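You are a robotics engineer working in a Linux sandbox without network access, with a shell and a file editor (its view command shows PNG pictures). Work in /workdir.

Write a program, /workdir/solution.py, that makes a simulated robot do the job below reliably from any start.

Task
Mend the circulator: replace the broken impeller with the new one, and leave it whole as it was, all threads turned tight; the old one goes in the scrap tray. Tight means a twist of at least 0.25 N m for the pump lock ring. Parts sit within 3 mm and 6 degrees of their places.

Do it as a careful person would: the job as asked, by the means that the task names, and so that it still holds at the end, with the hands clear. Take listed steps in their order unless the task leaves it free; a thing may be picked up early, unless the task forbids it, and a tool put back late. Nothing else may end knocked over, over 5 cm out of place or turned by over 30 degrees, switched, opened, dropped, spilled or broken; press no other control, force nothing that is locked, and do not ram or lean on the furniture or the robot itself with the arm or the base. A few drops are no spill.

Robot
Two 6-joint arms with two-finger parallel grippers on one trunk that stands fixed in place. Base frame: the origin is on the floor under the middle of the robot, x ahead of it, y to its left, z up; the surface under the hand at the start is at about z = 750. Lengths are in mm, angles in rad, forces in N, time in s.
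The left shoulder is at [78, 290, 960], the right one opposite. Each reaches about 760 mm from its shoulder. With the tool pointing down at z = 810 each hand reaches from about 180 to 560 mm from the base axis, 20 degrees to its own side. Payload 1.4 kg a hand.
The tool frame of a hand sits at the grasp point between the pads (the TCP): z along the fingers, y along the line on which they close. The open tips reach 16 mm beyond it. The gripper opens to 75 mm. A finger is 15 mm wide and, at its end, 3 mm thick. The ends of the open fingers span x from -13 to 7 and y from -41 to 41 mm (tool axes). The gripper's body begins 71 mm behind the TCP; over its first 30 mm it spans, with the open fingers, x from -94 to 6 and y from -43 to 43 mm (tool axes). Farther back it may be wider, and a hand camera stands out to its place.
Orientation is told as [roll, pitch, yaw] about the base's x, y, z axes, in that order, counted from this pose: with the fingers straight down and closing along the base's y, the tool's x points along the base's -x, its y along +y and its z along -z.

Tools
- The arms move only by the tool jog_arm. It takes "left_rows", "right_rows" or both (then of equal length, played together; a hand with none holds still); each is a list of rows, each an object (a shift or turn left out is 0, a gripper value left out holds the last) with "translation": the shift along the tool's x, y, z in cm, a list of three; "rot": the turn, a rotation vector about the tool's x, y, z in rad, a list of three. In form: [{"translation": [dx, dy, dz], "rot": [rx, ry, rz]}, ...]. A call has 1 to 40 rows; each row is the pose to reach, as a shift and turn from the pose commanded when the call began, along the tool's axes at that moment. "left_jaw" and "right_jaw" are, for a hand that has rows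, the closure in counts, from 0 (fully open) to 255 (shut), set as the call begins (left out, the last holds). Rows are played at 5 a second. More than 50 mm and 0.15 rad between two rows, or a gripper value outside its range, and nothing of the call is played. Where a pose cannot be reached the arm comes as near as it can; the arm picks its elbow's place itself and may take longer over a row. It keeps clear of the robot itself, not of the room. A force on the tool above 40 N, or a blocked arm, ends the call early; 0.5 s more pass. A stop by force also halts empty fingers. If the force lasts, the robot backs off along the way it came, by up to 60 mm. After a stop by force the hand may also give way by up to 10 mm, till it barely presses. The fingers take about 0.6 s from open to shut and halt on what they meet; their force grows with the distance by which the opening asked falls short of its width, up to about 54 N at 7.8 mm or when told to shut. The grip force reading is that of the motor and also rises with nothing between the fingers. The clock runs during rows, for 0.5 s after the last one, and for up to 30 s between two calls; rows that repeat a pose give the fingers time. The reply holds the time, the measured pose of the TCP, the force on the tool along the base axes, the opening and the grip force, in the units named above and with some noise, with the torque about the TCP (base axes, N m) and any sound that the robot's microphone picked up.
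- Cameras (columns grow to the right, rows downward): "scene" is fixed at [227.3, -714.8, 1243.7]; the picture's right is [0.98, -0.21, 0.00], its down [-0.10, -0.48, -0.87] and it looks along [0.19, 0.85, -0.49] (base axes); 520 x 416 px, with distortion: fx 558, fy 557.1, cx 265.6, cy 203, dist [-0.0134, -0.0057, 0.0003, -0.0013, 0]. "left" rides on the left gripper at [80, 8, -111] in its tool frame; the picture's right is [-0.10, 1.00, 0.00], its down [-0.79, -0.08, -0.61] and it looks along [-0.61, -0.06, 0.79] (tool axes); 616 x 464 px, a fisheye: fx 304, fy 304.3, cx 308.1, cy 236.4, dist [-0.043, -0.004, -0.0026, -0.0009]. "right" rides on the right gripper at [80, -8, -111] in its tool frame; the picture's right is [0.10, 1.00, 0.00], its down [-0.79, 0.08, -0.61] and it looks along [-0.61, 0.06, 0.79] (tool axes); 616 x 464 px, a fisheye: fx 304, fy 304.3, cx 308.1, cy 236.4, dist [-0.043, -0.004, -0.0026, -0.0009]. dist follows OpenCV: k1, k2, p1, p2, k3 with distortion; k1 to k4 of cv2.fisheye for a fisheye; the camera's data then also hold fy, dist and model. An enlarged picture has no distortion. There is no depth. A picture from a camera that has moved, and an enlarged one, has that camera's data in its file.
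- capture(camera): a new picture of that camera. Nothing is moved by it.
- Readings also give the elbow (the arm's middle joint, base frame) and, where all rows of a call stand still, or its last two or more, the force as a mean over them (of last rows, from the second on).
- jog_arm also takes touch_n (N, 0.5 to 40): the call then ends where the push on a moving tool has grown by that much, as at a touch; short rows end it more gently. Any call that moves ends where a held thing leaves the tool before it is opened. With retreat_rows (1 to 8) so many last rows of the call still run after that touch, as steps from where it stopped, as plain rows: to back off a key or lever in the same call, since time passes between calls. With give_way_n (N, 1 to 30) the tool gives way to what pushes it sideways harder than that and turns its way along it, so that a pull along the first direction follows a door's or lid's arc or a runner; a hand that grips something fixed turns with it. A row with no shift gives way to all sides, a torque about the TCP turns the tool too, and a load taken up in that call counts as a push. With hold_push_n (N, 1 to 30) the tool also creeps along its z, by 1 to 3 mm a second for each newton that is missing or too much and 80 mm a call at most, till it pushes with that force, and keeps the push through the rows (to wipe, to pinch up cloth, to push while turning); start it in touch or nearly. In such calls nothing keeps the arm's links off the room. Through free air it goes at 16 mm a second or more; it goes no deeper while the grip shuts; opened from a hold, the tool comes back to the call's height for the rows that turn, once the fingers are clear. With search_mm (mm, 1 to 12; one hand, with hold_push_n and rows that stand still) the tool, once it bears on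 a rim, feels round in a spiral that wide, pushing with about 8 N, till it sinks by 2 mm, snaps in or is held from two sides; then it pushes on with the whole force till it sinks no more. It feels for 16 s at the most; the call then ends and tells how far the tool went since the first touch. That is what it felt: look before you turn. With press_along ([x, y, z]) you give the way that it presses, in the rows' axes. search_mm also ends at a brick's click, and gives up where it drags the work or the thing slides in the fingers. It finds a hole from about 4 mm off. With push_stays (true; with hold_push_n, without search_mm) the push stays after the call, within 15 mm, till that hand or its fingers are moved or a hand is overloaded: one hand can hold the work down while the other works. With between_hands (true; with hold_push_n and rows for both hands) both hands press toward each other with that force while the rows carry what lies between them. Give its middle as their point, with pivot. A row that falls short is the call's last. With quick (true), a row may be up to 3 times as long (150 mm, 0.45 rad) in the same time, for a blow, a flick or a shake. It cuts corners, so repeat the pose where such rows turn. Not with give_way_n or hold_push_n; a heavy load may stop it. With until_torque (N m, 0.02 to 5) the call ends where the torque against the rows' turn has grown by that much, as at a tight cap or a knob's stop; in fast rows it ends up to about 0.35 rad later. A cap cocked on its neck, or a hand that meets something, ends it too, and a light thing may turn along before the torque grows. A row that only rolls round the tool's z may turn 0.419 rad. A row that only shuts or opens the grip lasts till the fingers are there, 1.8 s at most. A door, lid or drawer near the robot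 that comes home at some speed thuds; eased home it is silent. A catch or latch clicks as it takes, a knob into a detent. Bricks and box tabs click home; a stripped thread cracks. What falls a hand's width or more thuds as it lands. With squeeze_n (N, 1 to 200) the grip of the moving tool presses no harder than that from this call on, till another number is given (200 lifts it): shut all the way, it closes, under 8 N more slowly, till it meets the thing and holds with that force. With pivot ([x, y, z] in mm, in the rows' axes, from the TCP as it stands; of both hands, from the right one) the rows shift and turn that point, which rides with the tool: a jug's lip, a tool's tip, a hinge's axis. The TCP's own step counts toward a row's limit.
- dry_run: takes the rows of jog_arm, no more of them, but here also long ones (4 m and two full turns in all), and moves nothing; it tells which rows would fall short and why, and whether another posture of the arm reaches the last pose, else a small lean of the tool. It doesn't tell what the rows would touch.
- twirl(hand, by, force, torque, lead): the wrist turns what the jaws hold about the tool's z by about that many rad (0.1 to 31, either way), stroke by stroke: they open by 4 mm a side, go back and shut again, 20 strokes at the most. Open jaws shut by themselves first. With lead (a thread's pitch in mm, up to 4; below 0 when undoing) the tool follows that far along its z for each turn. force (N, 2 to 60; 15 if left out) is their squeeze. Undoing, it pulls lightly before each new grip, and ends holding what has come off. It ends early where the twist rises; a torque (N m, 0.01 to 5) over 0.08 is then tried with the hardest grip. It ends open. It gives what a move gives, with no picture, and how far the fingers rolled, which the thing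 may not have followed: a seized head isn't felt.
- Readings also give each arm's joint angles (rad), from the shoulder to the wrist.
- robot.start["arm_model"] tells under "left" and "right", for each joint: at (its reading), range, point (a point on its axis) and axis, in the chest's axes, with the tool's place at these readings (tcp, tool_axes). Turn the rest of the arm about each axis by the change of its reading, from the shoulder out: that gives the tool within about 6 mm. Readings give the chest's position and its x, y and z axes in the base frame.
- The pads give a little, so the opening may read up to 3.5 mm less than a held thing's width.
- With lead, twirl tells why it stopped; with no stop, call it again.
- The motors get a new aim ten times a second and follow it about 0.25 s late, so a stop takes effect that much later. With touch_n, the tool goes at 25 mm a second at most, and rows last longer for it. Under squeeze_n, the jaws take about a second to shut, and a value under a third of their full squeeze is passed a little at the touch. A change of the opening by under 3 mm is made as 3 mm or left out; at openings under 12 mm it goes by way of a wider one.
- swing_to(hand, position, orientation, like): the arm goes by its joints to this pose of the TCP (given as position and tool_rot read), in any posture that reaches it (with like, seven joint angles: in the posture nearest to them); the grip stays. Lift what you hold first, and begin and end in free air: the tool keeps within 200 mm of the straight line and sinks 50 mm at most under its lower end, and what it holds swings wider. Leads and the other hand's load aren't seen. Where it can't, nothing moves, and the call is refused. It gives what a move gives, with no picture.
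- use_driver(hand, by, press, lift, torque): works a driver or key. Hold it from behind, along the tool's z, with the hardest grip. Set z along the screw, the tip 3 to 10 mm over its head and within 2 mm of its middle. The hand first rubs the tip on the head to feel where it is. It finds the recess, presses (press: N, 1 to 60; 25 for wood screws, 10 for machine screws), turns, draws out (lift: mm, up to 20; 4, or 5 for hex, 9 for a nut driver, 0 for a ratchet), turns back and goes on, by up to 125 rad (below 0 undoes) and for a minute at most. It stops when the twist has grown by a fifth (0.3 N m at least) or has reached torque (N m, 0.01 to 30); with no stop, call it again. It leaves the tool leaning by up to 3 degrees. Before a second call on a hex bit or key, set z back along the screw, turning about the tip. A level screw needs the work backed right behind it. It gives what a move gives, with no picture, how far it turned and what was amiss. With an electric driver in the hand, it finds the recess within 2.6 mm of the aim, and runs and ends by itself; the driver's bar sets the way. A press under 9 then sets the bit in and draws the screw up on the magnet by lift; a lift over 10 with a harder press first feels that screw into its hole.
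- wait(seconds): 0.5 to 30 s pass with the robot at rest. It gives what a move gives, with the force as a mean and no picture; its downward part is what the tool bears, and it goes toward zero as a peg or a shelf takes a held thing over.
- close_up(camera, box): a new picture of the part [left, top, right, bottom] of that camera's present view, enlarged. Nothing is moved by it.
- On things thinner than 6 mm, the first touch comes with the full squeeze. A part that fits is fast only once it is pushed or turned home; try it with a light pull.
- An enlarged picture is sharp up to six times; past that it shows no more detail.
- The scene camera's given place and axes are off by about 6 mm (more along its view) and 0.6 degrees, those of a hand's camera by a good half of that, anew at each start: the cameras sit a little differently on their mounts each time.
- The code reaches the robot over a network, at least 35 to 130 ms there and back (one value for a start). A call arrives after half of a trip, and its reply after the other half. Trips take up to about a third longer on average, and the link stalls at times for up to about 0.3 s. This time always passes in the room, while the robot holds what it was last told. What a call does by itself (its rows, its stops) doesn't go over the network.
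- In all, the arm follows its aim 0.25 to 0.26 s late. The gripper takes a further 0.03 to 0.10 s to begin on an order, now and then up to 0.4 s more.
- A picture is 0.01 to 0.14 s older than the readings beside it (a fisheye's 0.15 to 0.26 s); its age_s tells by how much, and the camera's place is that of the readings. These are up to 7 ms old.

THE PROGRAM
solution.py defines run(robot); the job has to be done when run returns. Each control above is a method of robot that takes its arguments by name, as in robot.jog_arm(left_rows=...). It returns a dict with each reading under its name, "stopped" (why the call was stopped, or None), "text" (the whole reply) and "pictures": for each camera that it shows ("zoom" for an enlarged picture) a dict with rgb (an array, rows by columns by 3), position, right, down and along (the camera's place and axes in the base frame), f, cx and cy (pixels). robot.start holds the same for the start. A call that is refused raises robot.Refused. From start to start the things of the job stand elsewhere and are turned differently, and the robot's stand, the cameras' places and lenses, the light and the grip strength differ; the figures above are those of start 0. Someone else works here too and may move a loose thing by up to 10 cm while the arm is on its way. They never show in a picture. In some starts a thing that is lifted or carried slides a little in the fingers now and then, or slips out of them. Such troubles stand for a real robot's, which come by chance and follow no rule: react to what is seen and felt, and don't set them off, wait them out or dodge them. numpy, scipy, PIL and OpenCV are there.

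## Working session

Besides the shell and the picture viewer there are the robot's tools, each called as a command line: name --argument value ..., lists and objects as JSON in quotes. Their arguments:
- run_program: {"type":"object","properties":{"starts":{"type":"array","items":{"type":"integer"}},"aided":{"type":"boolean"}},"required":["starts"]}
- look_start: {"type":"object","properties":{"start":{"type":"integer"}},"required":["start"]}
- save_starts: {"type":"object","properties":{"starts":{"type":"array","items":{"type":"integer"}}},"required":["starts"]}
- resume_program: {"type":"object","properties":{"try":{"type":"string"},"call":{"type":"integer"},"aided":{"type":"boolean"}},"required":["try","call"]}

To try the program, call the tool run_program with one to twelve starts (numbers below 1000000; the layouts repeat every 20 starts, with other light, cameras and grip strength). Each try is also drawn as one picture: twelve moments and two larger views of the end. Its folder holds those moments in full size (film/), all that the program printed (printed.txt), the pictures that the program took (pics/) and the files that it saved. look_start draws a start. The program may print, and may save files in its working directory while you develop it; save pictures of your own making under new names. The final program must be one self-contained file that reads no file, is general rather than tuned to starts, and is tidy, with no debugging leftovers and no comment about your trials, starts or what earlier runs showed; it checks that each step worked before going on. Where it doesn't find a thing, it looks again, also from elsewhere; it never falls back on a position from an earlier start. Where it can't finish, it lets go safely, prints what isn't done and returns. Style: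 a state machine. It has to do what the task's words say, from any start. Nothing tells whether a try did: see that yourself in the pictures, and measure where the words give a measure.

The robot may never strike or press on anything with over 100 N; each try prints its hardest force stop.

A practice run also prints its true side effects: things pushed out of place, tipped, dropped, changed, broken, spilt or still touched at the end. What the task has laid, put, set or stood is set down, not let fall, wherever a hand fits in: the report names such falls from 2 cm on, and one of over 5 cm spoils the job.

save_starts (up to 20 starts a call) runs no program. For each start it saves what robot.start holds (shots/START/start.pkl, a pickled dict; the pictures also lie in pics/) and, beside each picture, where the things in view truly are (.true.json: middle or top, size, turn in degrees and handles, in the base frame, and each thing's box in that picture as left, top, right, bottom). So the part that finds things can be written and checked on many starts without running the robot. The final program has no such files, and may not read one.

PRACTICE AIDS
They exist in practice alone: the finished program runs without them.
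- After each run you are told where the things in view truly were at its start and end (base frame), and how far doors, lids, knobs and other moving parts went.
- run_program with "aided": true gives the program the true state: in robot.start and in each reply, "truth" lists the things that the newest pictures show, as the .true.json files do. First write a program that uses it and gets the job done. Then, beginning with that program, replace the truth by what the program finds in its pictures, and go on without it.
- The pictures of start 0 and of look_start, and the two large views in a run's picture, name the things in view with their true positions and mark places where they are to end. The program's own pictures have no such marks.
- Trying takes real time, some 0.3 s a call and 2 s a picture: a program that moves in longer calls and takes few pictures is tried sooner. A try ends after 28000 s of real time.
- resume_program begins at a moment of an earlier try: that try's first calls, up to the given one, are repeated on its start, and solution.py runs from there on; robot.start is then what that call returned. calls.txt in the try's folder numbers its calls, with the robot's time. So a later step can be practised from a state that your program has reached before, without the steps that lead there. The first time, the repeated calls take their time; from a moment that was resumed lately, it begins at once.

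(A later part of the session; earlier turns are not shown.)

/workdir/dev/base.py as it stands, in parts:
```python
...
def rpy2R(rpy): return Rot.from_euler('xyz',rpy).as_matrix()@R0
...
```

```bash
cd /workdir; cut -c1-400 runs/003_start0/printed.txt | head -40; ls runs/003_start0/pics
```

```text
 t 2.2 p [252.3, -301.2, 1000.4] rot [-0.007, 0.0, 0.002] F [0.7, -0.3, 0.4] T [0.01, -0.01, -0.02] gap 75.0 0.1 stop None
t: 2.2
left_position: [301.0, 145.6, 983.3]
left_tool_rot: [0.002, -0.002, 0.0]
left_wrist_force: [-0.7, -0.8, -0.2]
left_torque: [0.02, 0.03, 0.03]
left_finger_gap: 75.0
left_gripper_force: 0.1
left_joint angles: [0.497, 0.197, 0.0, 1.595, 1.349, 1.574, 0.497]
left_elbow: [123.1, 266.0, 1219.1]
right_position: [252.3, -301.2, 1000.4]
right_tool_rot: [-0.007, 0.0, 0.002]
right_wrist_force: [0.7, -0.3, 0.4]
right_torque: [0.01, -0.01, -0.02]
right_finger_gap: 75.0
right_gripper_force: 0.1
right_joint angles: [0.0, -0.134, 0.0, 1.869, 1.405, 1.578, -0.002]
right_elbow: [45.1, -300.0, 1221.8]
right joints allow a turn about the tool's z of: [2.269, -2.269]
chest position: [0.0, -0.0, 960.1]
chest axes: [[1.0, 0.0, 0.0], [0.0, 1.0, 0.0], [0.0, 0.0, 1.0]]
[] 1.5543456077575684
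[np.float64(426.0), np.float64(-18.0), 950] t 4.2 p [384.7, 37.7, 961.3] rot [-0.007, -0.011, -0.001] F [-0.8, 0.6, -0.7] T [0.0, 0.0, -0.04] gap 75.0 0.0 stop None
[] 1.5688121318817139
[np.float64(426.0), np.float64(-18.0), 950] t 5.0 p [386.9, 34.7, 959.2] rot [-0.007, -0.011, -0.001] F [-1.1, 0.6, -0.4] T [-0.02, 0.03, 0.02] gap 75.0 0.0 stop None
[] 0.8466231822967529
[np.float64(426.0), np.float64(-18.0), 950] t 5.9 p [388.2, 32.2, 958.0] rot [-0.009, -0.012, -0.001] F [-2.4, 0.9, -1.1] T [-0.02, -0.02, 0.0] gap 75.0 0.0 stop None
[] 1.4879555702209473
taken 1.8378684520721436
[262.03052303 197.22779355]
2.96 times; it has an f, cx and cy of its own {'position': array([ 306.6,   40.5, 1066.9]), 'right': array([ 0.099 ,  0.9951, -0.0076]), 'down': array([ 0.7783, -0.0726,  0.6237]), 'along': array([ 0.6201, -0.0677, -0.7816]), 'f': 900.8, 'cx': 474.6, 'cy': 451.3, 'age_s': 0.224, 'rgb': (616, 616, 3)} 1.4941833019256592
5.73 times; it has an f, cx and cy of its own {'position': array([ 306.6,   40.5, 1066.9]), 'right': array([ 0.099 ,  0.9951, -0.0076]), 'down': array([ 0.7783, -0.0726,  0.6237]), 'along': array([ 0.6202, -0.0677, -0.7816]), 'f': 1740.5, 'cx': 592.9, 'cy': 551.7, 'age_s': 0.221, 'rgb': (616, 616, 3)} 1.5114645957946777
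[np.float64(446.0), np.float64(-18.0), 900] t 7.1 p [394.4, 27.3, 949.1] rot [-0.007, -0.012, -0.001] F [-2.5, 0.3, -0.6] T [0.0, 0.0, 0.01] gap 75.0 0.0 stop None
[] 0.6576533317565918
[np.float64(446.0), np.float64(-18.0), 900] t 7.9 p [401.7, 20.3, 942.1] rot [-0.014, -0.021, -0.002] F [-0.9, 0.9, -1.6] T [-0.04, -0.03, -0.02] gap 75.0 0.0 stop None
[] 0.653388261795044
[np.float64(446.0), np.float64(-18.0), 900] t 8.7 p [409.0, 15.1, 933.9] rot [-0.021, -0.026, -0.002] F [-1.9, 1.0, -0.8] T [-0.01, -0.04, 0.01] gap 75.0 0.0 stop None
[] 0.6453046798706055
taken 2.610666275024414
[275.42715447 187.06110123]
000_left.json
000_left.png
000_right.json
000_right.png
000_scene.json
000_scene.png
006_left.json
006_left.png
007_zoom.json
007_zoom.png
008_zoom.json
008_zoom.png
012_left.json
012_left.png
013_zoom.json
013_zoom.png
014_zoom.json
014_zoom.png
019_left.json
019_left.png
020_zoom.json
020_zoom.png
021_zoom.json
021_zoom.png
```

View /workdir/runs/003_start0/film.png

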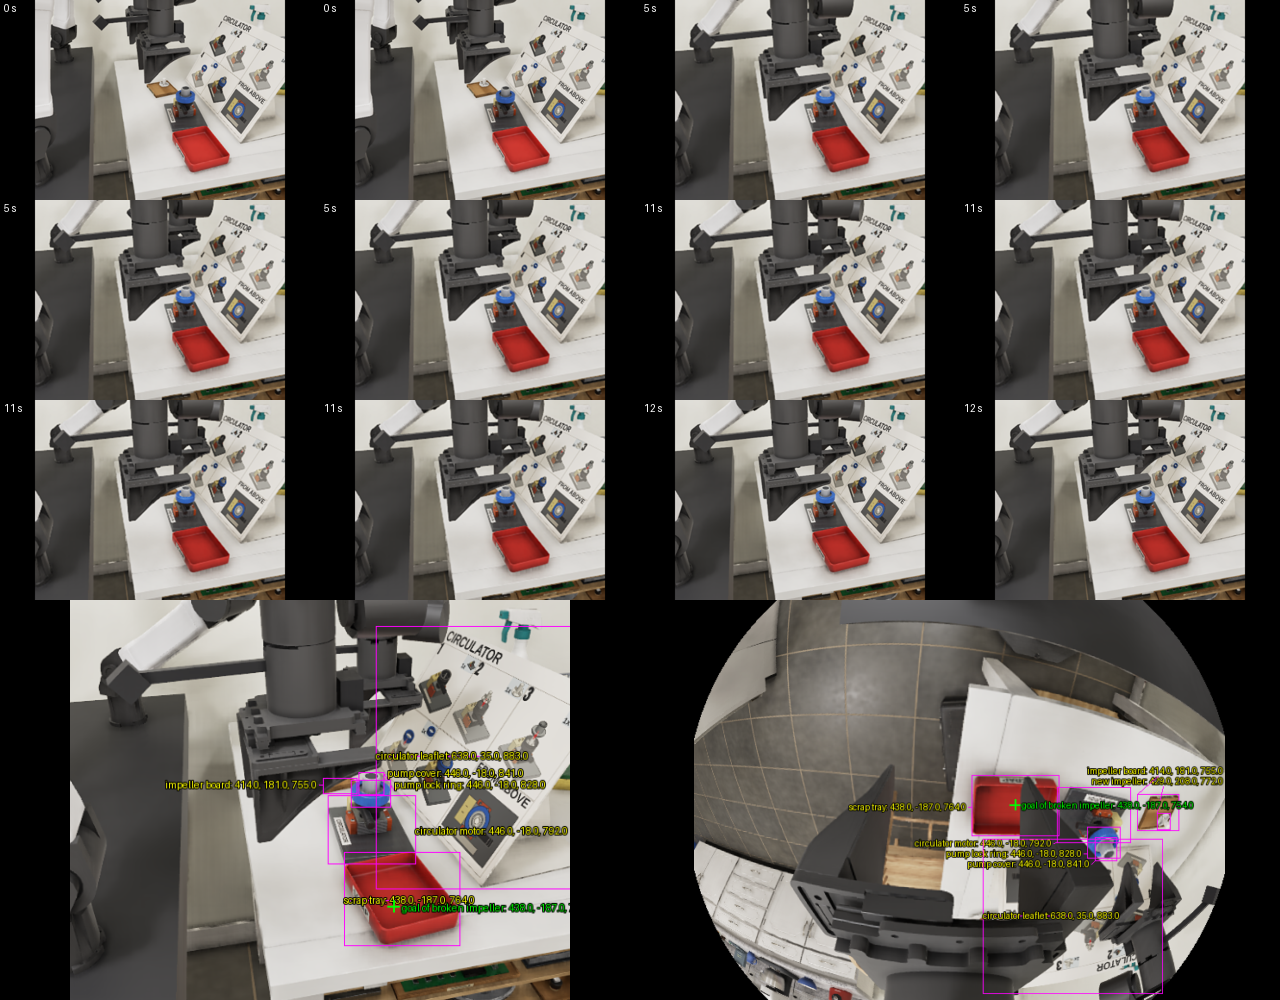

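```bash
cd /workdir; cat > dev/mont.py <<'E'
import sys,cv2,numpy as np
# usage: mont.py out cols size files...
out=sys.argv[1];cols=int(sys.argv[2]);sz=int(sys.argv[3])
ims=[]
for f in sys.argv[4:]:
    im=cv2.imread(f);h,w=im.shape[:2];k=sz/max(h,w)
    im=cv2.resize(im,(int(w*k),int(h*k)),interpolation=cv2.INTER_AREA)
    c=np.zeros((sz,sz,3),np.uint8);c[:im.shape[0],:im.shape[1]]=im
    cv2.putText(c,f.split('/')[-1][:-4],(3,14),0,0.5,(0,0,255),1);ims.append(c)
while len(ims)%cols: ims.append(np.zeros_like(ims[0]))
cv2.imwrite(out,np.vstack([np.hstack(ims[i:i+cols]) for i in range(0,len(ims),cols)]))
E
python3 dev/mont.py /tmp/m.png 2 616 runs/003_start0/pics/019_left.png runs/003_start0/pics/020_zoom.png
```

```text
(no output)
```

View /tmp/m.png

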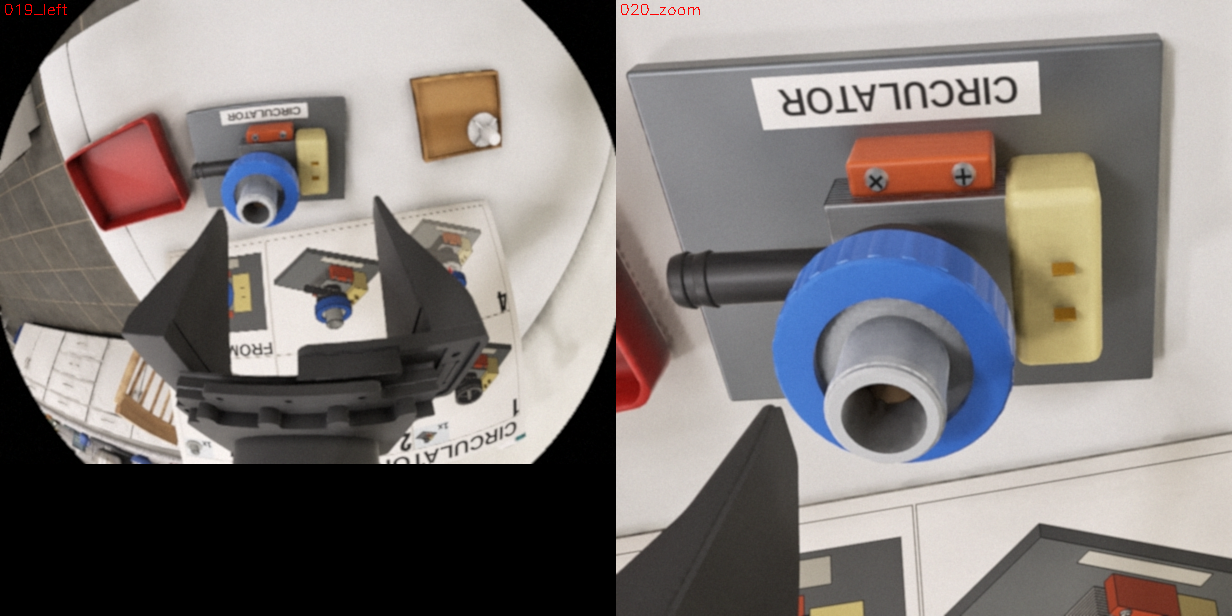

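```bash
cd /workdir; cat > dev/util.py <<'E'
import json,cv2,numpy as np,pickle,glob
def load(path):
    d=json.load(open(path[:-4]+'.json'))
    d={k:(np.array(v,float) if isinstance(v,list) else v) for k,v in d.items()}
    d['rgb']=cv2.imread(path)[...,::-1].copy()
    return d
def truths(i):
    T={}
    for cam in ['scene','left','right']:
        for t in json.load(open(f'/workdir/shots/{i}/pics/000_{cam}.true.json'))['things']: T[t['name']]=t
    return T
def start(i): return pickle.load(open(f'/workdir/shots/{i}/start.pkl','rb'))
E
cat > /tmp/a.py <<'E'
import sys; sys.path.insert(0,'/workdir/dev')
from util import *; from base import *
p=load('runs/003_start0/pics/020_zoom.png')
K=np.array([[p['f'],0,p['cx']],[0,p['f'],p['cy']],[0,0,1]])
obj=np.array([[75,-55,0],[-75,-55,0],[-75,55,0],[75,55,0]],float)
im=np.array([[12,72],[545,40],[536,378],[116,402]],float)
ok,rv,tv=cv2.solvePnP(obj,im,K,None)
R=cv2.Rodrigues(rv)[0]; print(-R.T@tv, cv2.projectPoints(obj,rv,tv,K,None)[0][:,0]-im)
out=[]
for z in (0,30,78):
    g=np.mgrid[-70:70:0.25,-90:90:0.25]
    P=np.stack([g[1],-g[0],np.full_like(g[0],z)],-1).reshape(-1,3)
    u=cv2.projectPoints(P,rv,tv,K,None)[0].reshape(*g[0].shape,2).astype('f4')
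    o=cv2.remap(p['rgb'],u[...,0],u[...,1],1)
    for x in range(-80,81,20): cv2.line(o,((x+90)*4,0),((x+90)*4,600),(0,255,0),1)
    for y in range(-60,61,20): cv2.line(o,(0,(y+70)*4),(800,(y+70)*4),(0,255,0),1)
    out.append(o)
cv2.imwrite('/tmp/m.png',np.hstack(out)[...,::-1])
Rc=np.stack([p['right'],p['down'],p['along']],1)
print(Rot.from_matrix(Rc@R).as_euler('xyz',degrees=True), p['position']+Rc@tv[:,0])
for i in (0,1,2,3):
    s=start(i)
    for c in ('left','right'):
        q=s['pictures'][c]; Rt=rpy2R(s[c+'_tool_rot'])
        print(i,c,(Rt.T@(q['position']-s[c+'_position'])).round(1),(Rt.T@q['along']).round(3),(Rt.T@q['right']).round(3),q['f'],q['fy'],q['cx'],q['cy'],q['dist'])
E
python3 /tmp/a.py
```

```text
[[ -38.73106328]
 [-114.96292682]
 [ 274.63548466]] [[ 0.19169439  0.49172912]
 [ 0.23769117 -0.39898004]
 [-0.19042738  0.19296556]
 [-0.3556218  -0.3073588 ]]
[  0.97575972  -2.27201596 -92.63405832] [447.81020113 -33.36843154 761.60706112]
0 left [  80.4    7.3 -109.9] [-0.61 -0.06  0.79] [-0.097  0.995  0.   ] 304.0 304.3 308.1 236.4 [-0.043  -0.004  -0.0026 -0.0009]
0 right [  79.7   -7.6 -110. ] [-0.61   0.06   0.791] [ 0.097  0.995 -0.001] 304.0 304.3 308.1 236.4 [-0.043  -0.004  -0.0026 -0.0009]
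1 left [  79.8    8.3 -109.9] [-0.61  -0.058  0.791] [-0.096  0.995 -0.001] 304.0 304.3 308.1 236.4 [-0.043  -0.004  -0.0026 -0.0009]
1 right [  80.9   -7.3 -110.1] [-0.61   0.059  0.79 ] [0.097 0.995 0.   ] 304.0 304.3 308.1 236.4 [-0.043  -0.004  -0.0026 -0.0009]
2 left [  80.4    7.5 -109.8] [-0.609 -0.061  0.791] [-0.099  0.995  0.001] 304.0 304.3 308.1 236.4 [-0.043  -0.004  -0.0026 -0.0009]
2 right [  79.9   -7.4 -110.4] [-0.608  0.058  0.792] [0.096 0.995 0.001] 304.0 304.3 308.1 236.4 [-0.043  -0.004  -0.0026 -0.0009]
3 left [  81.4    7.6 -110.1] [-0.61  -0.058  0.79 ] [-0.097  0.995 -0.001] 304.0 304.3 308.1 236.4 [-0.043  -0.004  -0.0026 -0.0009]
3 right [  79.9   -8.3 -110.2] [-0.61   0.061  0.79 ] [ 0.098  0.995 -0.001] 304.0 304.3 308.1 236.4 [-0.043  -0.004  -0.0026 -0.0009]
```

View /tmp/m.png

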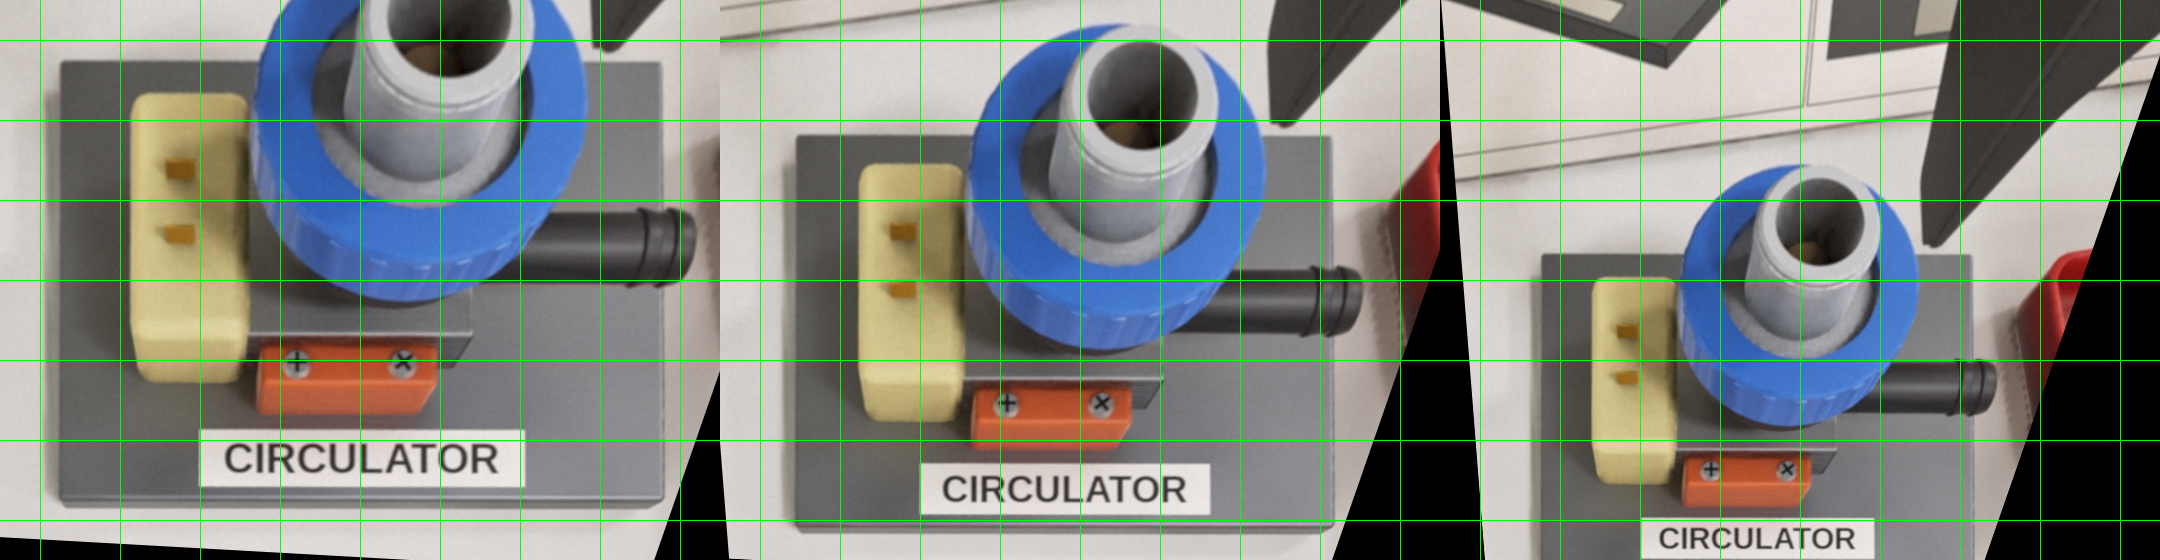

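```bash
cd /workdir; cat > dev/geo.py <<'E'
import cv2
import numpy as np
from scipy.spatial.transform import Rotation

UP = np.array([0.0, 0.0, 1.0])
TOOL_DOWN = np.diag([-1.0, 1.0, -1.0])


def rotation(vector):
    return cv2.Rodrigues(np.asarray(vector, float))[0]


def rotvec(matrix):
    return Rotation.from_matrix(matrix).as_rotvec()


def frame(position=(0, 0, 0), axes=None):
    pose = np.eye(4)
    pose[:3, 3] = position
    if axes is not None:
        pose[:3, :3] = axes
    return pose


def inverse(pose):
    return frame(-pose[:3, :3].T @ pose[:3, 3], pose[:3, :3].T)


def apply(pose, points):
    return np.asarray(points, float) @ pose[:3, :3].T + pose[:3, 3]


def unit(vector):
    return vector / np.maximum(np.linalg.norm(vector, axis=-1, keepdims=True), 1e-9)


def tool_axes(yaw, lean=0.0):
    return rotation([0, 0, yaw]) @ rotation([0, -lean, 0]) @ TOOL_DOWN


class Kinematics:
    def __init__(self, model, chest):
        keep = [i for i, (lo, hi) in enumerate(model['range']) if hi > lo]
        self.keep = keep
        self.zero = np.array(model['at'])[keep]
        self.limits = np.array(model['range'])[keep]
        self.points = apply(chest, np.array(model['point'])[keep])
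        self.axes = unit(np.array(model['axis'])[keep] @ chest[:3, :3].T)
        axes = Rotation.from_matrix(np.array(model['tool_axes']).T).as_matrix()
        self.tool = chest @ frame(model['tcp'], axes)

    def forward(self, joints):
        pose, points, axes = np.eye(4), [], []
        for point, axis, angle in zip(self.points, self.axes, joints - self.zero):
            points.append(apply(pose, point))
            axes.append(pose[:3, :3] @ axis)
            turn = rotation(axis * angle)
            pose = pose @ frame(point - turn @ point, turn)
        pose = pose @ self.tool
        axes = np.array(axes)
        return pose, np.hstack([np.cross(axes, pose[:3, 3] - points), axes]).T

    def solve(self, target, seed=None):
        joints = self.zero.copy() if seed is None else seed.copy()
        weight = np.array([1, 1, 1, 200, 200, 200.0])
        for _ in range(40):
            pose, jacobian = self.forward(joints)
            error = weight * np.r_[target[:3, 3] - pose[:3, 3], cv2.Rodrigues(target[:3, :3] @ pose[:3, :3].T)[0][:, 0]]
            if np.linalg.norm(error) < 0.3:
                return joints
            jacobian = weight[:, None] * jacobian
            step = np.linalg.solve(jacobian.T @ jacobian + 30 * np.eye(6), jacobian.T @ error)
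            joints += step * min(1, 0.5 / np.abs(step).max())
            joints[2] = max(joints[2], 0.3)
        return None


class View:
    def __init__(self, picture):
        self.rgb = picture['rgb'].astype(np.float32)
        axes = np.stack([picture['right'], picture['down'], picture['along']], 1)
        self.pose = frame(picture['position'], Rotation.from_matrix(axes).as_matrix())
        self.focal = np.array([picture['f'], picture.get('fy', picture['f'])])
        self.centre = np.array([picture['cx'], picture['cy']])
        self.model = picture.get('model')
        self.dist = np.array(picture.get('dist', [0.0] * 5), float)

    def project(self, points):
        points = np.asarray(points, float)
        if self.model == 'fisheye':
            radius = np.linalg.norm(points[..., :2], axis=-1)
            angle = np.arctan2(radius, points[..., 2])
            bent = angle * np.polyval(np.r_[self.dist[::-1], 1], angle ** 2)
            plane = points[..., :2] * (bent / np.maximum(radius, 1e-9))[..., None]
        else:
            plane = points[..., :2] / np.maximum(points[..., 2:], 1e-6)
            square = (plane ** 2).sum(-1, keepdims=True)
            plane = plane * (1 + self.dist[0] * square + self.dist[1] * square ** 2)
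        return plane * self.focal + self.centre

    def sample(self, image, pixels):
        pixels = pixels.astype(np.float32)
        return cv2.remap(image, pixels[..., 0], pixels[..., 1], cv2.INTER_LINEAR, borderMode=cv2.BORDER_REPLICATE)
E
cat > dev/fit0.py <<'E'
def line(a,b,step=3):
    a,b=np.array(a,float),np.array(b,float); n=int(np.linalg.norm(b-a)/step)
    t=(np.arange(n)+.5)/n
    return a+t[:,None]*(b-a), np.tile(unit(b-a),(n,1))
def circle(r,z,n=72):
    a=np.arange(n)*2*np.pi/n
    return np.stack([r*np.cos(a),r*np.sin(a),np.full(n,z)],1), np.stack([-np.sin(a),np.cos(a),0*a],1)
def blueness(rgb):
    return (rgb[...,2]-rgb[...,0])/(rgb.sum(-1)/3+20)
def plate_model(eye):
    P=[];T=[];C=[]
    cs=[(-75,-55),(75,-55),(75,55),(-75,55)]
    for i in range(4):
        a,b=np.array(cs[i],float),np.array(cs[(i+1)%4],float)
        t=unit(b-a); n=np.array([t[1],-t[0]])
        z=0 if (eye[:2]-a)@n>0 else 8
        p,tt=line(np.r_[a+3*t,z],np.r_[b-3*t,z]); P.append(p);T.append(tt);C+= [0]*len(p)
    for z,sg in ((86.5,-1),(70.3,1)):
        p,tt=circle(30,z); n=p*[1,1,0]
        k=sg*((eye-p)*n).sum(1)>0
        P.append(p[k]);T.append(tt[k]);C+=[1]*k.sum()
    return np.vstack(P),np.vstack(T),np.array(C)
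def fit(view,pose,model,reaches=(25,15,8,4,3,2),draw=None):
    lum=np.log(view.rgb.mean(-1)+10); ch=[-lum,blueness(view.rgb)]
    ch=[cv2.GaussianBlur(c,(0,0),0.8) for c in ch]
    h,w=lum.shape
    for reach in reaches:
        P,T,C=model(inverse(pose)[:3,3])
        u=view.project(apply(pose,P)); t=unit(view.project(apply(pose,P+.1*T))-u); n=np.stack([-t[:,1],t[:,0]],1)
        s=np.arange(-reach-1,reach+1.1,.5)
        px=u[:,None]+s[None,:,None]*n[:,None]
        prof=np.where((C==0)[:,None],view.sample(ch[0],px),view.sample(ch[1],px))
        g=prof[:,:-2]-prof[:,2:]; ss=s[1:-1]
        j=np.clip((g*np.exp(-.5*(ss/reach)**2)).argmax(1),1,len(ss)-2); i=np.arange(len(j))
        a,b,c=g[i,j-1],g[i,j],g[i,j+1]
        d=ss[j]+.5*np.clip(.5*(a-c)/np.minimum(a-2*b+c,-1e-6),-1,1)
        ok=(b>.06)&(u[:,0]>3)&(u[:,1]>3)&(u[:,0]<w-4)&(u[:,1]<h-4)
        tgt=u+d[:,None]*n
        for it in range(6):
            u0=view.project(apply(pose,P)); r=((tgt-u0)*n).sum(1)
            J=[]
            for k in range(6):
                e=np.zeros(6); e[k]=1e-3
                J.append(((view.project(apply(pose@frame(e[:3],rotation(e[3:]/100)),P))-u0)*n).sum(1)/1e-3)
            J=np.array(J).T
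            sc=max(reach/(2+it),.4)
            wt=ok/(1+(r/sc)**2)**2
            x=np.linalg.solve(J.T@(J*wt[:,None])+np.eye(6)*.5,J.T@(wt*r))
            pose=pose@frame(x[:3],rotation(x[3:]/100))
    good=ok&(np.abs(r)<1)
    if draw:
        im=cv2.resize(view.rgb.astype(np.uint8),None,fx=2,fy=2,interpolation=cv2.INTER_CUBIC)
        for p,k in zip(view.project(apply(pose,P)),good): cv2.circle(im,(int(p[0]*2+1),int(p[1]*2+1)),1,(0,255,0) if k else (255,0,0),-1)
        cv2.imwrite(draw,im[...,::-1])
    return pose,good.mean(),np.sqrt((r[good]**2).mean())
E
cat > /tmp/a.py <<'E'
import sys; sys.path.insert(0,'/workdir/dev')
from util import *
exec(open('dev/geo.py').read()); exec(open('dev/fit0.py').read())
W=frame([446,-18,750],rotation([0,0,np.radians(-93)]))
for f in ('006_left','012_left','019_left','020_zoom'):
    v=View(load(f'runs/003_start0/pics/{f}.png'))
    if 'left' in f: p,g,r=fit(v,inverse(v.pose)@W,plate_model,draw='/tmp/m.png')
    else: p,g,r=fit(v,p,plate_model,(8,4,3))
    E=v.pose@p
    print(f,g,r,E[:3,3].round(1),Rotation.from_matrix(E[:3,:3]).as_euler('xyz',degrees=True).round(2))
s=start(0)
for side in ('left','right'):
    K=Kinematics(s['arm_model'][side],frame(s['chest position'],np.array(s['chest axes']).T))
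    for lean in (0,.2,.35,.5):
      for yaw in (0,.8,1.2,1.57,1.9):
        o=[]
        for z in (770,830,880,920):
            best=0;q=None
            for r in range(300,700,10):
                q=K.solve(frame([60+r,K.points[0][1],z],rotation([0,-lean,0])@tool_axes(yaw)),q)
                if q is None or q[2]<0.55 or (q<K.limits[:,0]+.03).any() or (q>K.limits[:,1]-.03).any(): 
                    if best or q is None: break
                else: best=r
            o.append(best)
        print(side,lean,yaw,o)
    break
E
python3 /tmp/a.py
```

```text
006_left 0.673728813559322 0.36807292422600957 [447.3 -35.6 750. ] [  1.25  -1.58 -92.93]
012_left 0.6610169491525424 0.34722029025244194 [446.4 -34.3 750.3] [  0.85  -1.51 -93.06]
019_left 0.6567796610169492 0.38474165033143226 [448.1 -33.6 749.6] [  0.95  -1.33 -92.95]
020_zoom 0.5932203389830508 0.3573353816236647 [448.2 -33.2 750.5] [  0.62  -1.51 -92.56]
left 0 0 [480, 470, 460, 430]
left 0 0.8 [490, 480, 470, 440]
left 0 1.2 [510, 500, 480, 460]
left 0 1.57 [520, 510, 500, 470]
left 0 1.9 [540, 530, 510, 490]
left 0.2 0 [530, 520, 500, 490]
left 0.2 0.8 [540, 530, 520, 500]
left 0.2 1.2 [550, 540, 530, 520]
left 0.2 1.57 [570, 560, 550, 530]
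left 0.2 1.9 [580, 570, 560, 550]
left 0.35 0 [560, 550, 540, 530]
left 0.35 0.8 [580, 570, 550, 540]
left 0.35 1.2 [590, 580, 570, 550]
left 0.35 1.57 [600, 600, 580, 570]
left 0.35 1.9 [620, 610, 600, 590]
left 0.5 0 [600, 590, 580, 560]
left 0.5 0.8 [610, 600, 590, 580]
left 0.5 1.2 [620, 620, 610, 590]
left 0.5 1.57 [640, 630, 620, 610]
left 0.5 1.9 [650, 650, 640, 620]
```

```bash
cd /workdir; cat > dev/hand0.py <<'E'
np.set_printoptions(precision=2,suppress=True,linewidth=200)
class Hand:
    def __init__(s,robot,side):
        s.robot=robot;s.side=side;s.r=robot.start;s.C=np.eye(4)
        if 'left_position' not in s.r: s.r=robot.wait(seconds=.5)
    @property
    def read(s): return frame(s.r[s.side+'_position'],Rotation.from_euler('xyz',s.r[s.side+'_tool_rot']).as_matrix()@TOOL_DOWN)
    @property
    def pose(s): return s.C@s.read
    def show(s,tag=''):
        r=s.r;k=s.side+'_'
        extra=[l for l in r['text'].split('\n') if not l.startswith(('left_','right_','chest','t:')) and 'joints allow' not in l]
        print(tag,'t',r['t'],'p',s.pose[:3,3],'rot',np.degrees(Rotation.from_matrix(s.pose[:3,:3]@TOOL_DOWN).as_euler('xyz')),'F',r[k+'wrist_force'],'T',r[k+'torque'],'gap',r[k+'finger_gap'],r[k+'gripper_force'],r['stopped'],extra)
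    def rel(s,D,jaw=None,step=20,astep=.12,hold=1,**kw):
        t=D[:3,3];rv=rotvec(D[:3,:3])
        n=int(max(1,np.ceil(np.linalg.norm(t)/step),np.ceil(np.linalg.norm(rv)/astep)))
        rows=[{'translation':list(t/10*(i+1)/n),'rot':list(rv*(i+1)/n)} for i in range(n)]
        rows+=[rows[-1]]*hold
        a={s.side+'_rows':rows}
        if jaw is not None: a[s.side+'_jaw']=jaw
        s.r=s.robot.jog_arm(**a,**kw)
    def goto(s,T,it=1,**kw):
        for i in range(it): s.rel(inverse(s.pose)@T,**kw)
    def shift(s,d,**kw): s.rel(frame(s.pose[:3,:3].T@np.array(d,float)),**kw)
    def grip(s,jaw,**kw): s.rel(np.eye(4),jaw=jaw,hold=2,**kw)
    def look(s,W,tag=''):
        s.cap=s.robot.capture(camera=s.side)
        v=View(s.cap['pictures'][s.side]); s.v=v
        p,g,r=fit(v,inverse(s.C@v.pose)@W,plate_model,draw=f'fit_{tag}.png' if tag else None)
        s.C=W@inverse(v.pose@p)
        print('  look',tag,round(g,2),round(r,2),'err pos',s.pose[:3,3]-s.read[:3,3],'rot',np.degrees(rotvec(s.C[:3,:3])))
    def zoom(s,P,h):
        v=s.v; cam=s.pose@CAM(s); u=v.project(apply(inverse(cam),P))
        return s.robot.close_up(camera=s.side,box=[int(u[0]-h),int(u[1]-h),int(u[0]+h),int(u[1]+h)])
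def CAM(h):
    sg=1 if h.side=='left' else -1
    r=unit(np.array([-.0975*sg,.995,0]));a=unit(np.array([-.61,-.0595*sg,.79]));a=unit(a-(a@r)*r)
    return frame([80.3,7.6*sg,-110],np.stack([r,np.cross(a,r),a],1))
def truth(r,name):
    for t in r.get('truth',[]):
        if t['name']==name: return t
def tshow(r):
    print('   truth',[(t['name'][-8:],t['centre'],t['yaw'],t['tilt']) for t in r.get('truth',[]) if t['name'].startswith(('pump','new','broken','circulator m'))])
E
cat > dev/e2.py <<'E'
def run(robot):
    L=Hand(robot,'left');Rr=Hand(robot,'right')
    t=truth(robot.start,'circulator motor');c=np.array(t['centre'])
    W=frame([c[0],c[1],750],rotation([0,0,np.radians(t['yaw'])]))
    Rr.goto(frame([250,-330,1000],tool_axes(0)))
    A=tool_axes(-.5)
    L.goto(frame([c[0]-20,c[1],920],A));L.show();L.look(W,'a')
    L.goto(frame([c[0],c[1],885],A));L.show();L.look(W,'b');L.show()
    L.goto(frame([c[0],c[1],885],A));L.show();L.look(W,'c');L.show()
    L.goto(frame([c[0],c[1],850],A));L.show();L.look(W,'d');L.show()
    for i in range(4):
        L.goto(frame([c[0],c[1],834],A));L.show()
    L.look(W,'e');L.show()
    L.zoom([c[0],c[1],835],110)
    L.grip(255);L.show('grip');L.look(W,'f');L.show();tshow(L.cap)
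    L.zoom([c[0],c[1],835],110)
    for i in range(3):
        L.r=robot.twirl(hand='left',by=-3,force=40,lead=-3);L.show('twirl')
        L.look(W);L.show();tshow(L.cap)
E
cat dev/geo.py dev/fit0.py dev/hand0.py dev/e2.py > solution.py
```

```text
(no output)
```

run_program --starts '[4]' --aided true

```text
start 4: the program ran to its end; ended at 112 s after 24 calls; force stops 0; side effects: none; picture: runs/004_start4/film.png
truly, at the start (base frame, mm): circulator motor middle [373.0, 4.0, 792.0], turned -97.0 degrees; new impeller middle [374.0, 192.0, 772.0], turned -93.0 degrees; pump cover middle [373.0, 4.0, 841.0], turned -97.0 degrees; pump lock ring middle [373.0, 4.0, 828.0], turned -97.0 degrees; scrap top [420.0, -193.0, 754.0], turned -82.0 degrees; impeller board middle [374.0, 192.0, 755.0], turned -93.0 degrees; scrap tray middle [420.0, -193.0, 764.0], turned -82.0 degrees; circulator leaflet middle [632.0, 67.0, 883.0], turned -88.0 degrees
truly, at the end (base frame, mm): circulator motor middle [373.0, 4.0, 792.0], turned -97.0 degrees; new impeller middle [374.0, 192.0, 772.0], turned -93.0 degrees; pump cover middle [373.0, 4.0, 841.0], turned -97.0 degrees; pump lock ring middle [373.0, 4.0, 832.0], turned 54.0 degrees; broken impeller middle [373.0, 4.0, 828.0], turned -97.0 degrees; scrap top [420.0, -193.0, 754.0], turned -82.0 degrees; impeller board middle [374.0, 192.0, 755.0], turned -93.0 degrees; scrap tray middle [420.0, -193.0, 764.0], turned -82.0 degrees; circulator leaflet middle [632.0, 67.0, 883.0], turned -88.0 degrees
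truly, parts that move: pizza box left lid wing turns from 90 (shut) to 0 (open) degrees: 0 at the start, 0 to 0 on the way, 0 at the end
7] F [-0.6, 1.0, -1.1] T [-0.02, -0.03, 0.02] gap 75.0 0.1 None []
grip t 16.3 p [372.75   4.28 834.31] rot [  1.8    0.88 -28.25] F [0.1, 2.0, 0.5] T [-0.17, 0.0, 0.06] gap 58.8 53.5 None []
  look f 0.63 0.35 err pos [ 6.74 -3.27 -2.36] rot [ 0.07 -1.98 -0.36]
 t 16.3 p [372.14   3.63 834.34] rot [  1.68   0.81 -28.23] F [0.1, 2.0, 0.5] T [-0.17, 0.0, 0.06] gap 58.8 53.5 None []
   truth [('or motor', [373.0, 4.0, 792.0], -97.0, 0), ('impeller', [374.0, 192.0, 772.0], -93.0, 0), ('mp cover', [373.0, 4.0, 841.0], -97.0, 0), ('ock ring', [373.0, 4.0, 828.0], -97.0, 0), ('impeller', [373.0, 4.0, 828.0], -97.0, 0)]
twirl t 34.7 p [379.63   0.29 834.2 ] rot [-0.57 -0.02 22.15] F [-0.7, -0.1, -0.4] T [0.01, 0.04, 0.01] gap 74.3 0.1 None ['fingers rolled: -3.002', 'strokes: 2']
  look  0.64 0.37 err pos [ 7.86  3.92 -7.49] rot [ 1.14 -1.4  -0.43]
 t 34.7 p [380.76   7.52 828.81] rot [ 0.64  0.11 22.1 ] F [-0.7, -0.1, -0.4] T [0.01, 0.04, 0.01] gap 74.3 0.1 None ['fingers rolled: -3.002', 'strokes: 2']
   truth [('or motor', [373.0, 4.0, 792.0], -97.0, 0), ('impeller', [374.0, 192.0, 772.0], -93.0, 0), ('mp cover', [373.0, 4.0, 841.0], -97.0, 0), ('ock ring', [373.0, 4.0, 830.0], 73.0, 0), ('impeller', [373.0, 4.0, 828.0], -97.0, 0)]
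twirl t 83.7 p [378.59   6.78 831.54] rot [ 1.07 -0.19 13.11] F [-0.2, 0.5, -0.6] T [0.0, 0.02, 0.0] gap 75.0 0.1 None ['fingers rolled: -3.002', 'strokes: 3']
  look  0.61 0.35 err pos [ 7.75  1.96 -6.82] rot [ 1.31 -1.65 -0.31]
 t 83.7 p [378.55   4.86 832.28] rot [ 1.18 -0.48 13.22] F [-0.2, 0.5, -0.6] T [0.0, 0.02, 0.0] gap 75.0 0.1 None ['fingers rolled: -3.002', 'strokes: 3']
   truth [('or motor', [373.0, 4.0, 792.0], -97.0, 0), ('impeller', [374.0, 192.0, 772.0], -93.0, 0), ('mp cover', [373.0, 4.0, 841.0], -97.0, 0), ('ock ring', [373.0, 4.0, 831.0], -116.0, 0), ('impeller', [373.0, 4.0, 828.0], -97.0, 0)]
twirl t 111.7 p [379.69   5.31 834.63] rot [ 0.66 -0.94  4.27] F [-0.2, 0.8, -0.9] T [0.0, -0.02, -0.02] gap 73.5 0.1 None ['fingers rolled: -3.002', 'strokes: 3']
  look  0.72 0.37 err pos [ 7.48  0.46 -6.81] rot [ 1.45 -1.79 -0.33]
 t 111.7 p [379.48   3.86 834.59] rot [ 0.79 -1.09  4.25] F [-0.2, 0.8, -0.9] T [0.0, -0.02, -0.02] gap 73.5 0.1 None ['fingers rolled: -3.002', 'strokes: 3']
   truth [('or motor', [373.0, 4.0, 792.0], -97.0, 0), ('impeller', [374.0, 192.0, 772.0], -93.0, 0), ('mp cover', [373.0, 4.0, 841.0], -97.0, 0), ('ock ring', [373.0, 4.0, 832.0], 54.0, 0), ('impeller', [373.0, 4.0, 828.0], -97.0, 0)]
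```

```bash
cd /workdir; d=$(ls -d runs/* | tail -1); cut -c1-330 $d/printed.txt | head -32; cat $d/calls.txt | tr '\n' ';'; ls $d $d/pics | tr '\n' ' '
```

```text
 t 5.2 p [353.3   3.8 921.4] rot [  0.     0.   -28.42] F [-1.9, 0.9, -0.5] T [0.0, -0.03, 0.02] gap 75.0 0.1 None []
  look a 0.76 0.35 err pos [11.33 -5.49 -4.47] rot [ 1.58 -0.4  -0.21]
 t 6.8 p [373.78   4.48 884.35] rot [  0.21  -0.11 -28.64] F [1.6, -0.7, 0.5] T [0.01, 0.0, 0.02] gap 75.0 0.2 None []
  look b 0.67 0.34 err pos [ 9.62 -5.94 -4.6 ] rot [ 1.91 -0.24 -0.39]
 t 6.8 p [371.82   3.16 884.  ] rot [  0.41   0.19 -28.82] F [1.6, -0.7, 0.5] T [0.01, 0.0, 0.02] gap 75.0 0.2 None []
 t 8.1 p [371.82   3.06 884.  ] rot [  0.07   0.18 -28.7 ] F [0.2, -0.6, -0.3] T [0.0, -0.01, -0.01] gap 75.0 0.0 None []
  look c 0.68 0.34 err pos [ 9.6  -6.03 -4.34] rot [ 1.89 -0.25 -0.39]
 t 8.1 p [371.8    2.97 884.26] rot [  0.06   0.17 -28.7 ] F [0.2, -0.6, -0.3] T [0.0, -0.01, -0.01] gap 75.0 0.0 None []
 t 9.7 p [372.64   4.58 853.3 ] rot [  0.    -0.29 -28.71] F [1.0, 0.9, 0.1] T [0.02, 0.02, 0.05] gap 75.0 0.0 None []
  look d 0.59 0.38 err pos [ 6.1  -2.85 -2.74] rot [-1.66 -1.39 -0.69]
 t 9.7 p [369.     6.75 854.86] rot [ -2.57  -2.99 -28.96] F [1.0, 0.9, 0.1] T [0.02, 0.02, 0.05] gap 75.0 0.0 None []
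 t 11.2 p [374.3    4.47 833.44] rot [ -0.4   -0.13 -28.83] F [-0.9, 1.5, 0.0] T [-0.01, -0.02, -0.01] gap 75.0 0.1 None []
 t 12.2 p [373.8    3.97 833.34] rot [ -0.4   -0.01 -28.78] F [0.3, 0.5, 0.4] T [-0.01, 0.0, -0.01] gap 75.0 0.0 None []
 t 13.4 p [373.     3.88 833.13] rot [  0.39  -0.12 -28.32] F [0.1, 0.6, -0.1] T [0.01, 0.0, -0.03] gap 75.0 0.0 None []
 t 14.4 p [372.49   4.71 833.99] rot [  0.29   0.16 -28.72] F [-0.6, 1.0, -1.1] T [-0.02, -0.03, 0.02] gap 75.0 0.1 None []
  look e 0.56 0.31 err pos [ 7.36 -2.62 -2.37] rot [ 0.2  -1.97 -0.38]
 t 14.4 p [373.26   5.58 834.23] rot [  2.2    0.54 -28.37] F [-0.6, 1.0, -1.1] T [-0.02, -0.03, 0.02] gap 75.0 0.1 None []
grip t 16.3 p [372.75   4.28 834.31] rot [  1.8    0.88 -28.25] F [0.1, 2.0, 0.5] T [-0.17, 0.0, 0.06] gap 58.8 53.5 None []
  look f 0.63 0.35 err pos [ 6.74 -3.27 -2.36] rot [ 0.07 -1.98 -0.36]
 t 16.3 p [372.14   3.63 834.34] rot [  1.68   0.81 -28.23] F [0.1, 2.0, 0.5] T [-0.17, 0.0, 0.06] gap 58.8 53.5 None []
   truth [('or motor', [373.0, 4.0, 792.0], -97.0, 0), ('impeller', [374.0, 192.0, 772.0], -93.0, 0), ('mp cover', [373.0, 4.0, 841.0], -97.0, 0), ('ock ring', [373.0, 4.0, 828.0], -97.0, 0), ('impeller', [373.0, 4.0, 828.0], -97.0, 0)]
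twirl t 34.7 p [379.63   0.29 834.2 ] rot [-0.57 -0.02 22.15] F [-0.7, -0.1, -0.4] T [0.01, 0.04, 0.01] gap 74.3 0.1 None ['fingers rolled: -3.002', 'strokes: 2']
  look  0.64 0.37 err pos [ 7.86  3.92 -7.49] rot [ 1.14 -1.4  -0.43]
 t 34.7 p [380.76   7.52 828.81] rot [ 0.64  0.11 22.1 ] F [-0.7, -0.1, -0.4] T [0.01, 0.04, 0.01] gap 74.3 0.1 None ['fingers rolled: -3.002', 'strokes: 2']
   truth [('or motor', [373.0, 4.0, 792.0], -97.0, 0), ('impeller', [374.0, 192.0, 772.0], -93.0, 0), ('mp cover', [373.0, 4.0, 841.0], -97.0, 0), ('ock ring', [373.0, 4.0, 830.0], 73.0, 0), ('impeller', [373.0, 4.0, 828.0], -97.0, 0)]
twirl t 83.7 p [378.59   6.78 831.54] rot [ 1.07 -0.19 13.11] F [-0.2, 0.5, -0.6] T [0.0, 0.02, 0.0] gap 75.0 0.1 None ['fingers rolled: -3.002', 'strokes: 3']
  look  0.61 0.35 err pos [ 7.75  1.96 -6.82] rot [ 1.31 -1.65 -0.31]
 t 83.7 p [378.55   4.86 832.28] rot [ 1.18 -0.48 13.22] F [-0.2, 0.5, -0.6] T [0.0, 0.02, 0.0] gap 75.0 0.1 None ['fingers rolled: -3.002', 'strokes: 3']
   truth [('or motor', [373.0, 4.0, 792.0], -97.0, 0), ('impeller', [374.0, 192.0, 772.0], -93.0, 0), ('mp cover', [373.0, 4.0, 841.0], -97.0, 0), ('ock ring', [373.0, 4.0, 831.0], -116.0, 0), ('impeller', [373.0, 4.0, 828.0], -97.0, 0)]
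twirl t 111.7 p [379.69   5.31 834.63] rot [ 0.66 -0.94  4.27] F [-0.2, 0.8, -0.9] T [0.0, -0.02, -0.02] gap 73.5 0.1 None ['fingers rolled: -3.002', 'strokes: 3']
  look  0.72 0.37 err pos [ 7.48  0.46 -6.81] rot [ 1.45 -1.79 -0.33]
 t 111.7 p [379.48   3.86 834.59] rot [ 0.79 -1.09  4.25] F [-0.2, 0.8, -0.9] T [0.0, -0.02, -0.02] gap 73.5 0.1 None ['fingers rolled: -3.002', 'strokes: 3']
1 2.8 s jog_arm;2 5.2 s jog_arm;3 5.4 s capture;4 6.8 s jog_arm;5 6.9 s capture;6 8.1 s jog_arm;7 8.3 s capture;8 9.7 s jog_arm;9 9.8 s capture;10 11.2 s jog_arm;11 12.2 s jog_arm;12 13.4 s jog_arm;13 14.4 s jog_arm;14 14.6 s capture;15 14.9 s close_up;16 16.3 s jog_arm;17 16.6 s capture;18 16.9 s close_up;19 34.7 s twirl;20 34.9 s capture;21 83.7 s twirl;22 83.8 s capture;23 111.7 s twirl;24 111.8 s capture;runs/004_start4: calls.txt film film.png fit_a.png fit_b.png fit_c.png fit_d.png fit_e.png fit_f.png pics printed.txt solution.py  runs/004_start4/pics: 000_left.json 000_left.png 000_right.json 000_right.png 000_scene.json 000_scene.png 004_left.json 004_left.png 006_left.json 006_left.png 008_left.json 008_left.png 010_left.json 010_left.png 016_left.json 016_left.png 017_zoom.json 017_zoom.png 020_left.json 020_left.png 021_zoom.json 021_zoom.png 024_left.json 024_left.png 027_left.json 027_left.png 030_left.json 030_left.png 
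```

```bash
cd /workdir; d=runs/004_start4; python3 - <<'E'
import cv2,numpy as np
d='runs/004_start4/'
ims=[cv2.imread(d+f'fit_{k}.png')[60:660,300:900] for k in 'cdf']
z=[cv2.resize(cv2.imread(d+'pics/'+k),(600,600)) for k in ('017_zoom.png','021_zoom.png')]
z.append(cv2.resize(cv2.imread(d+'pics/030_left.png')[30:330,150:450],(600,600)))
cv2.imwrite('/tmp/m.png',np.vstack([np.hstack(ims),np.hstack(z)]))
E
```

```text
(no output)
```

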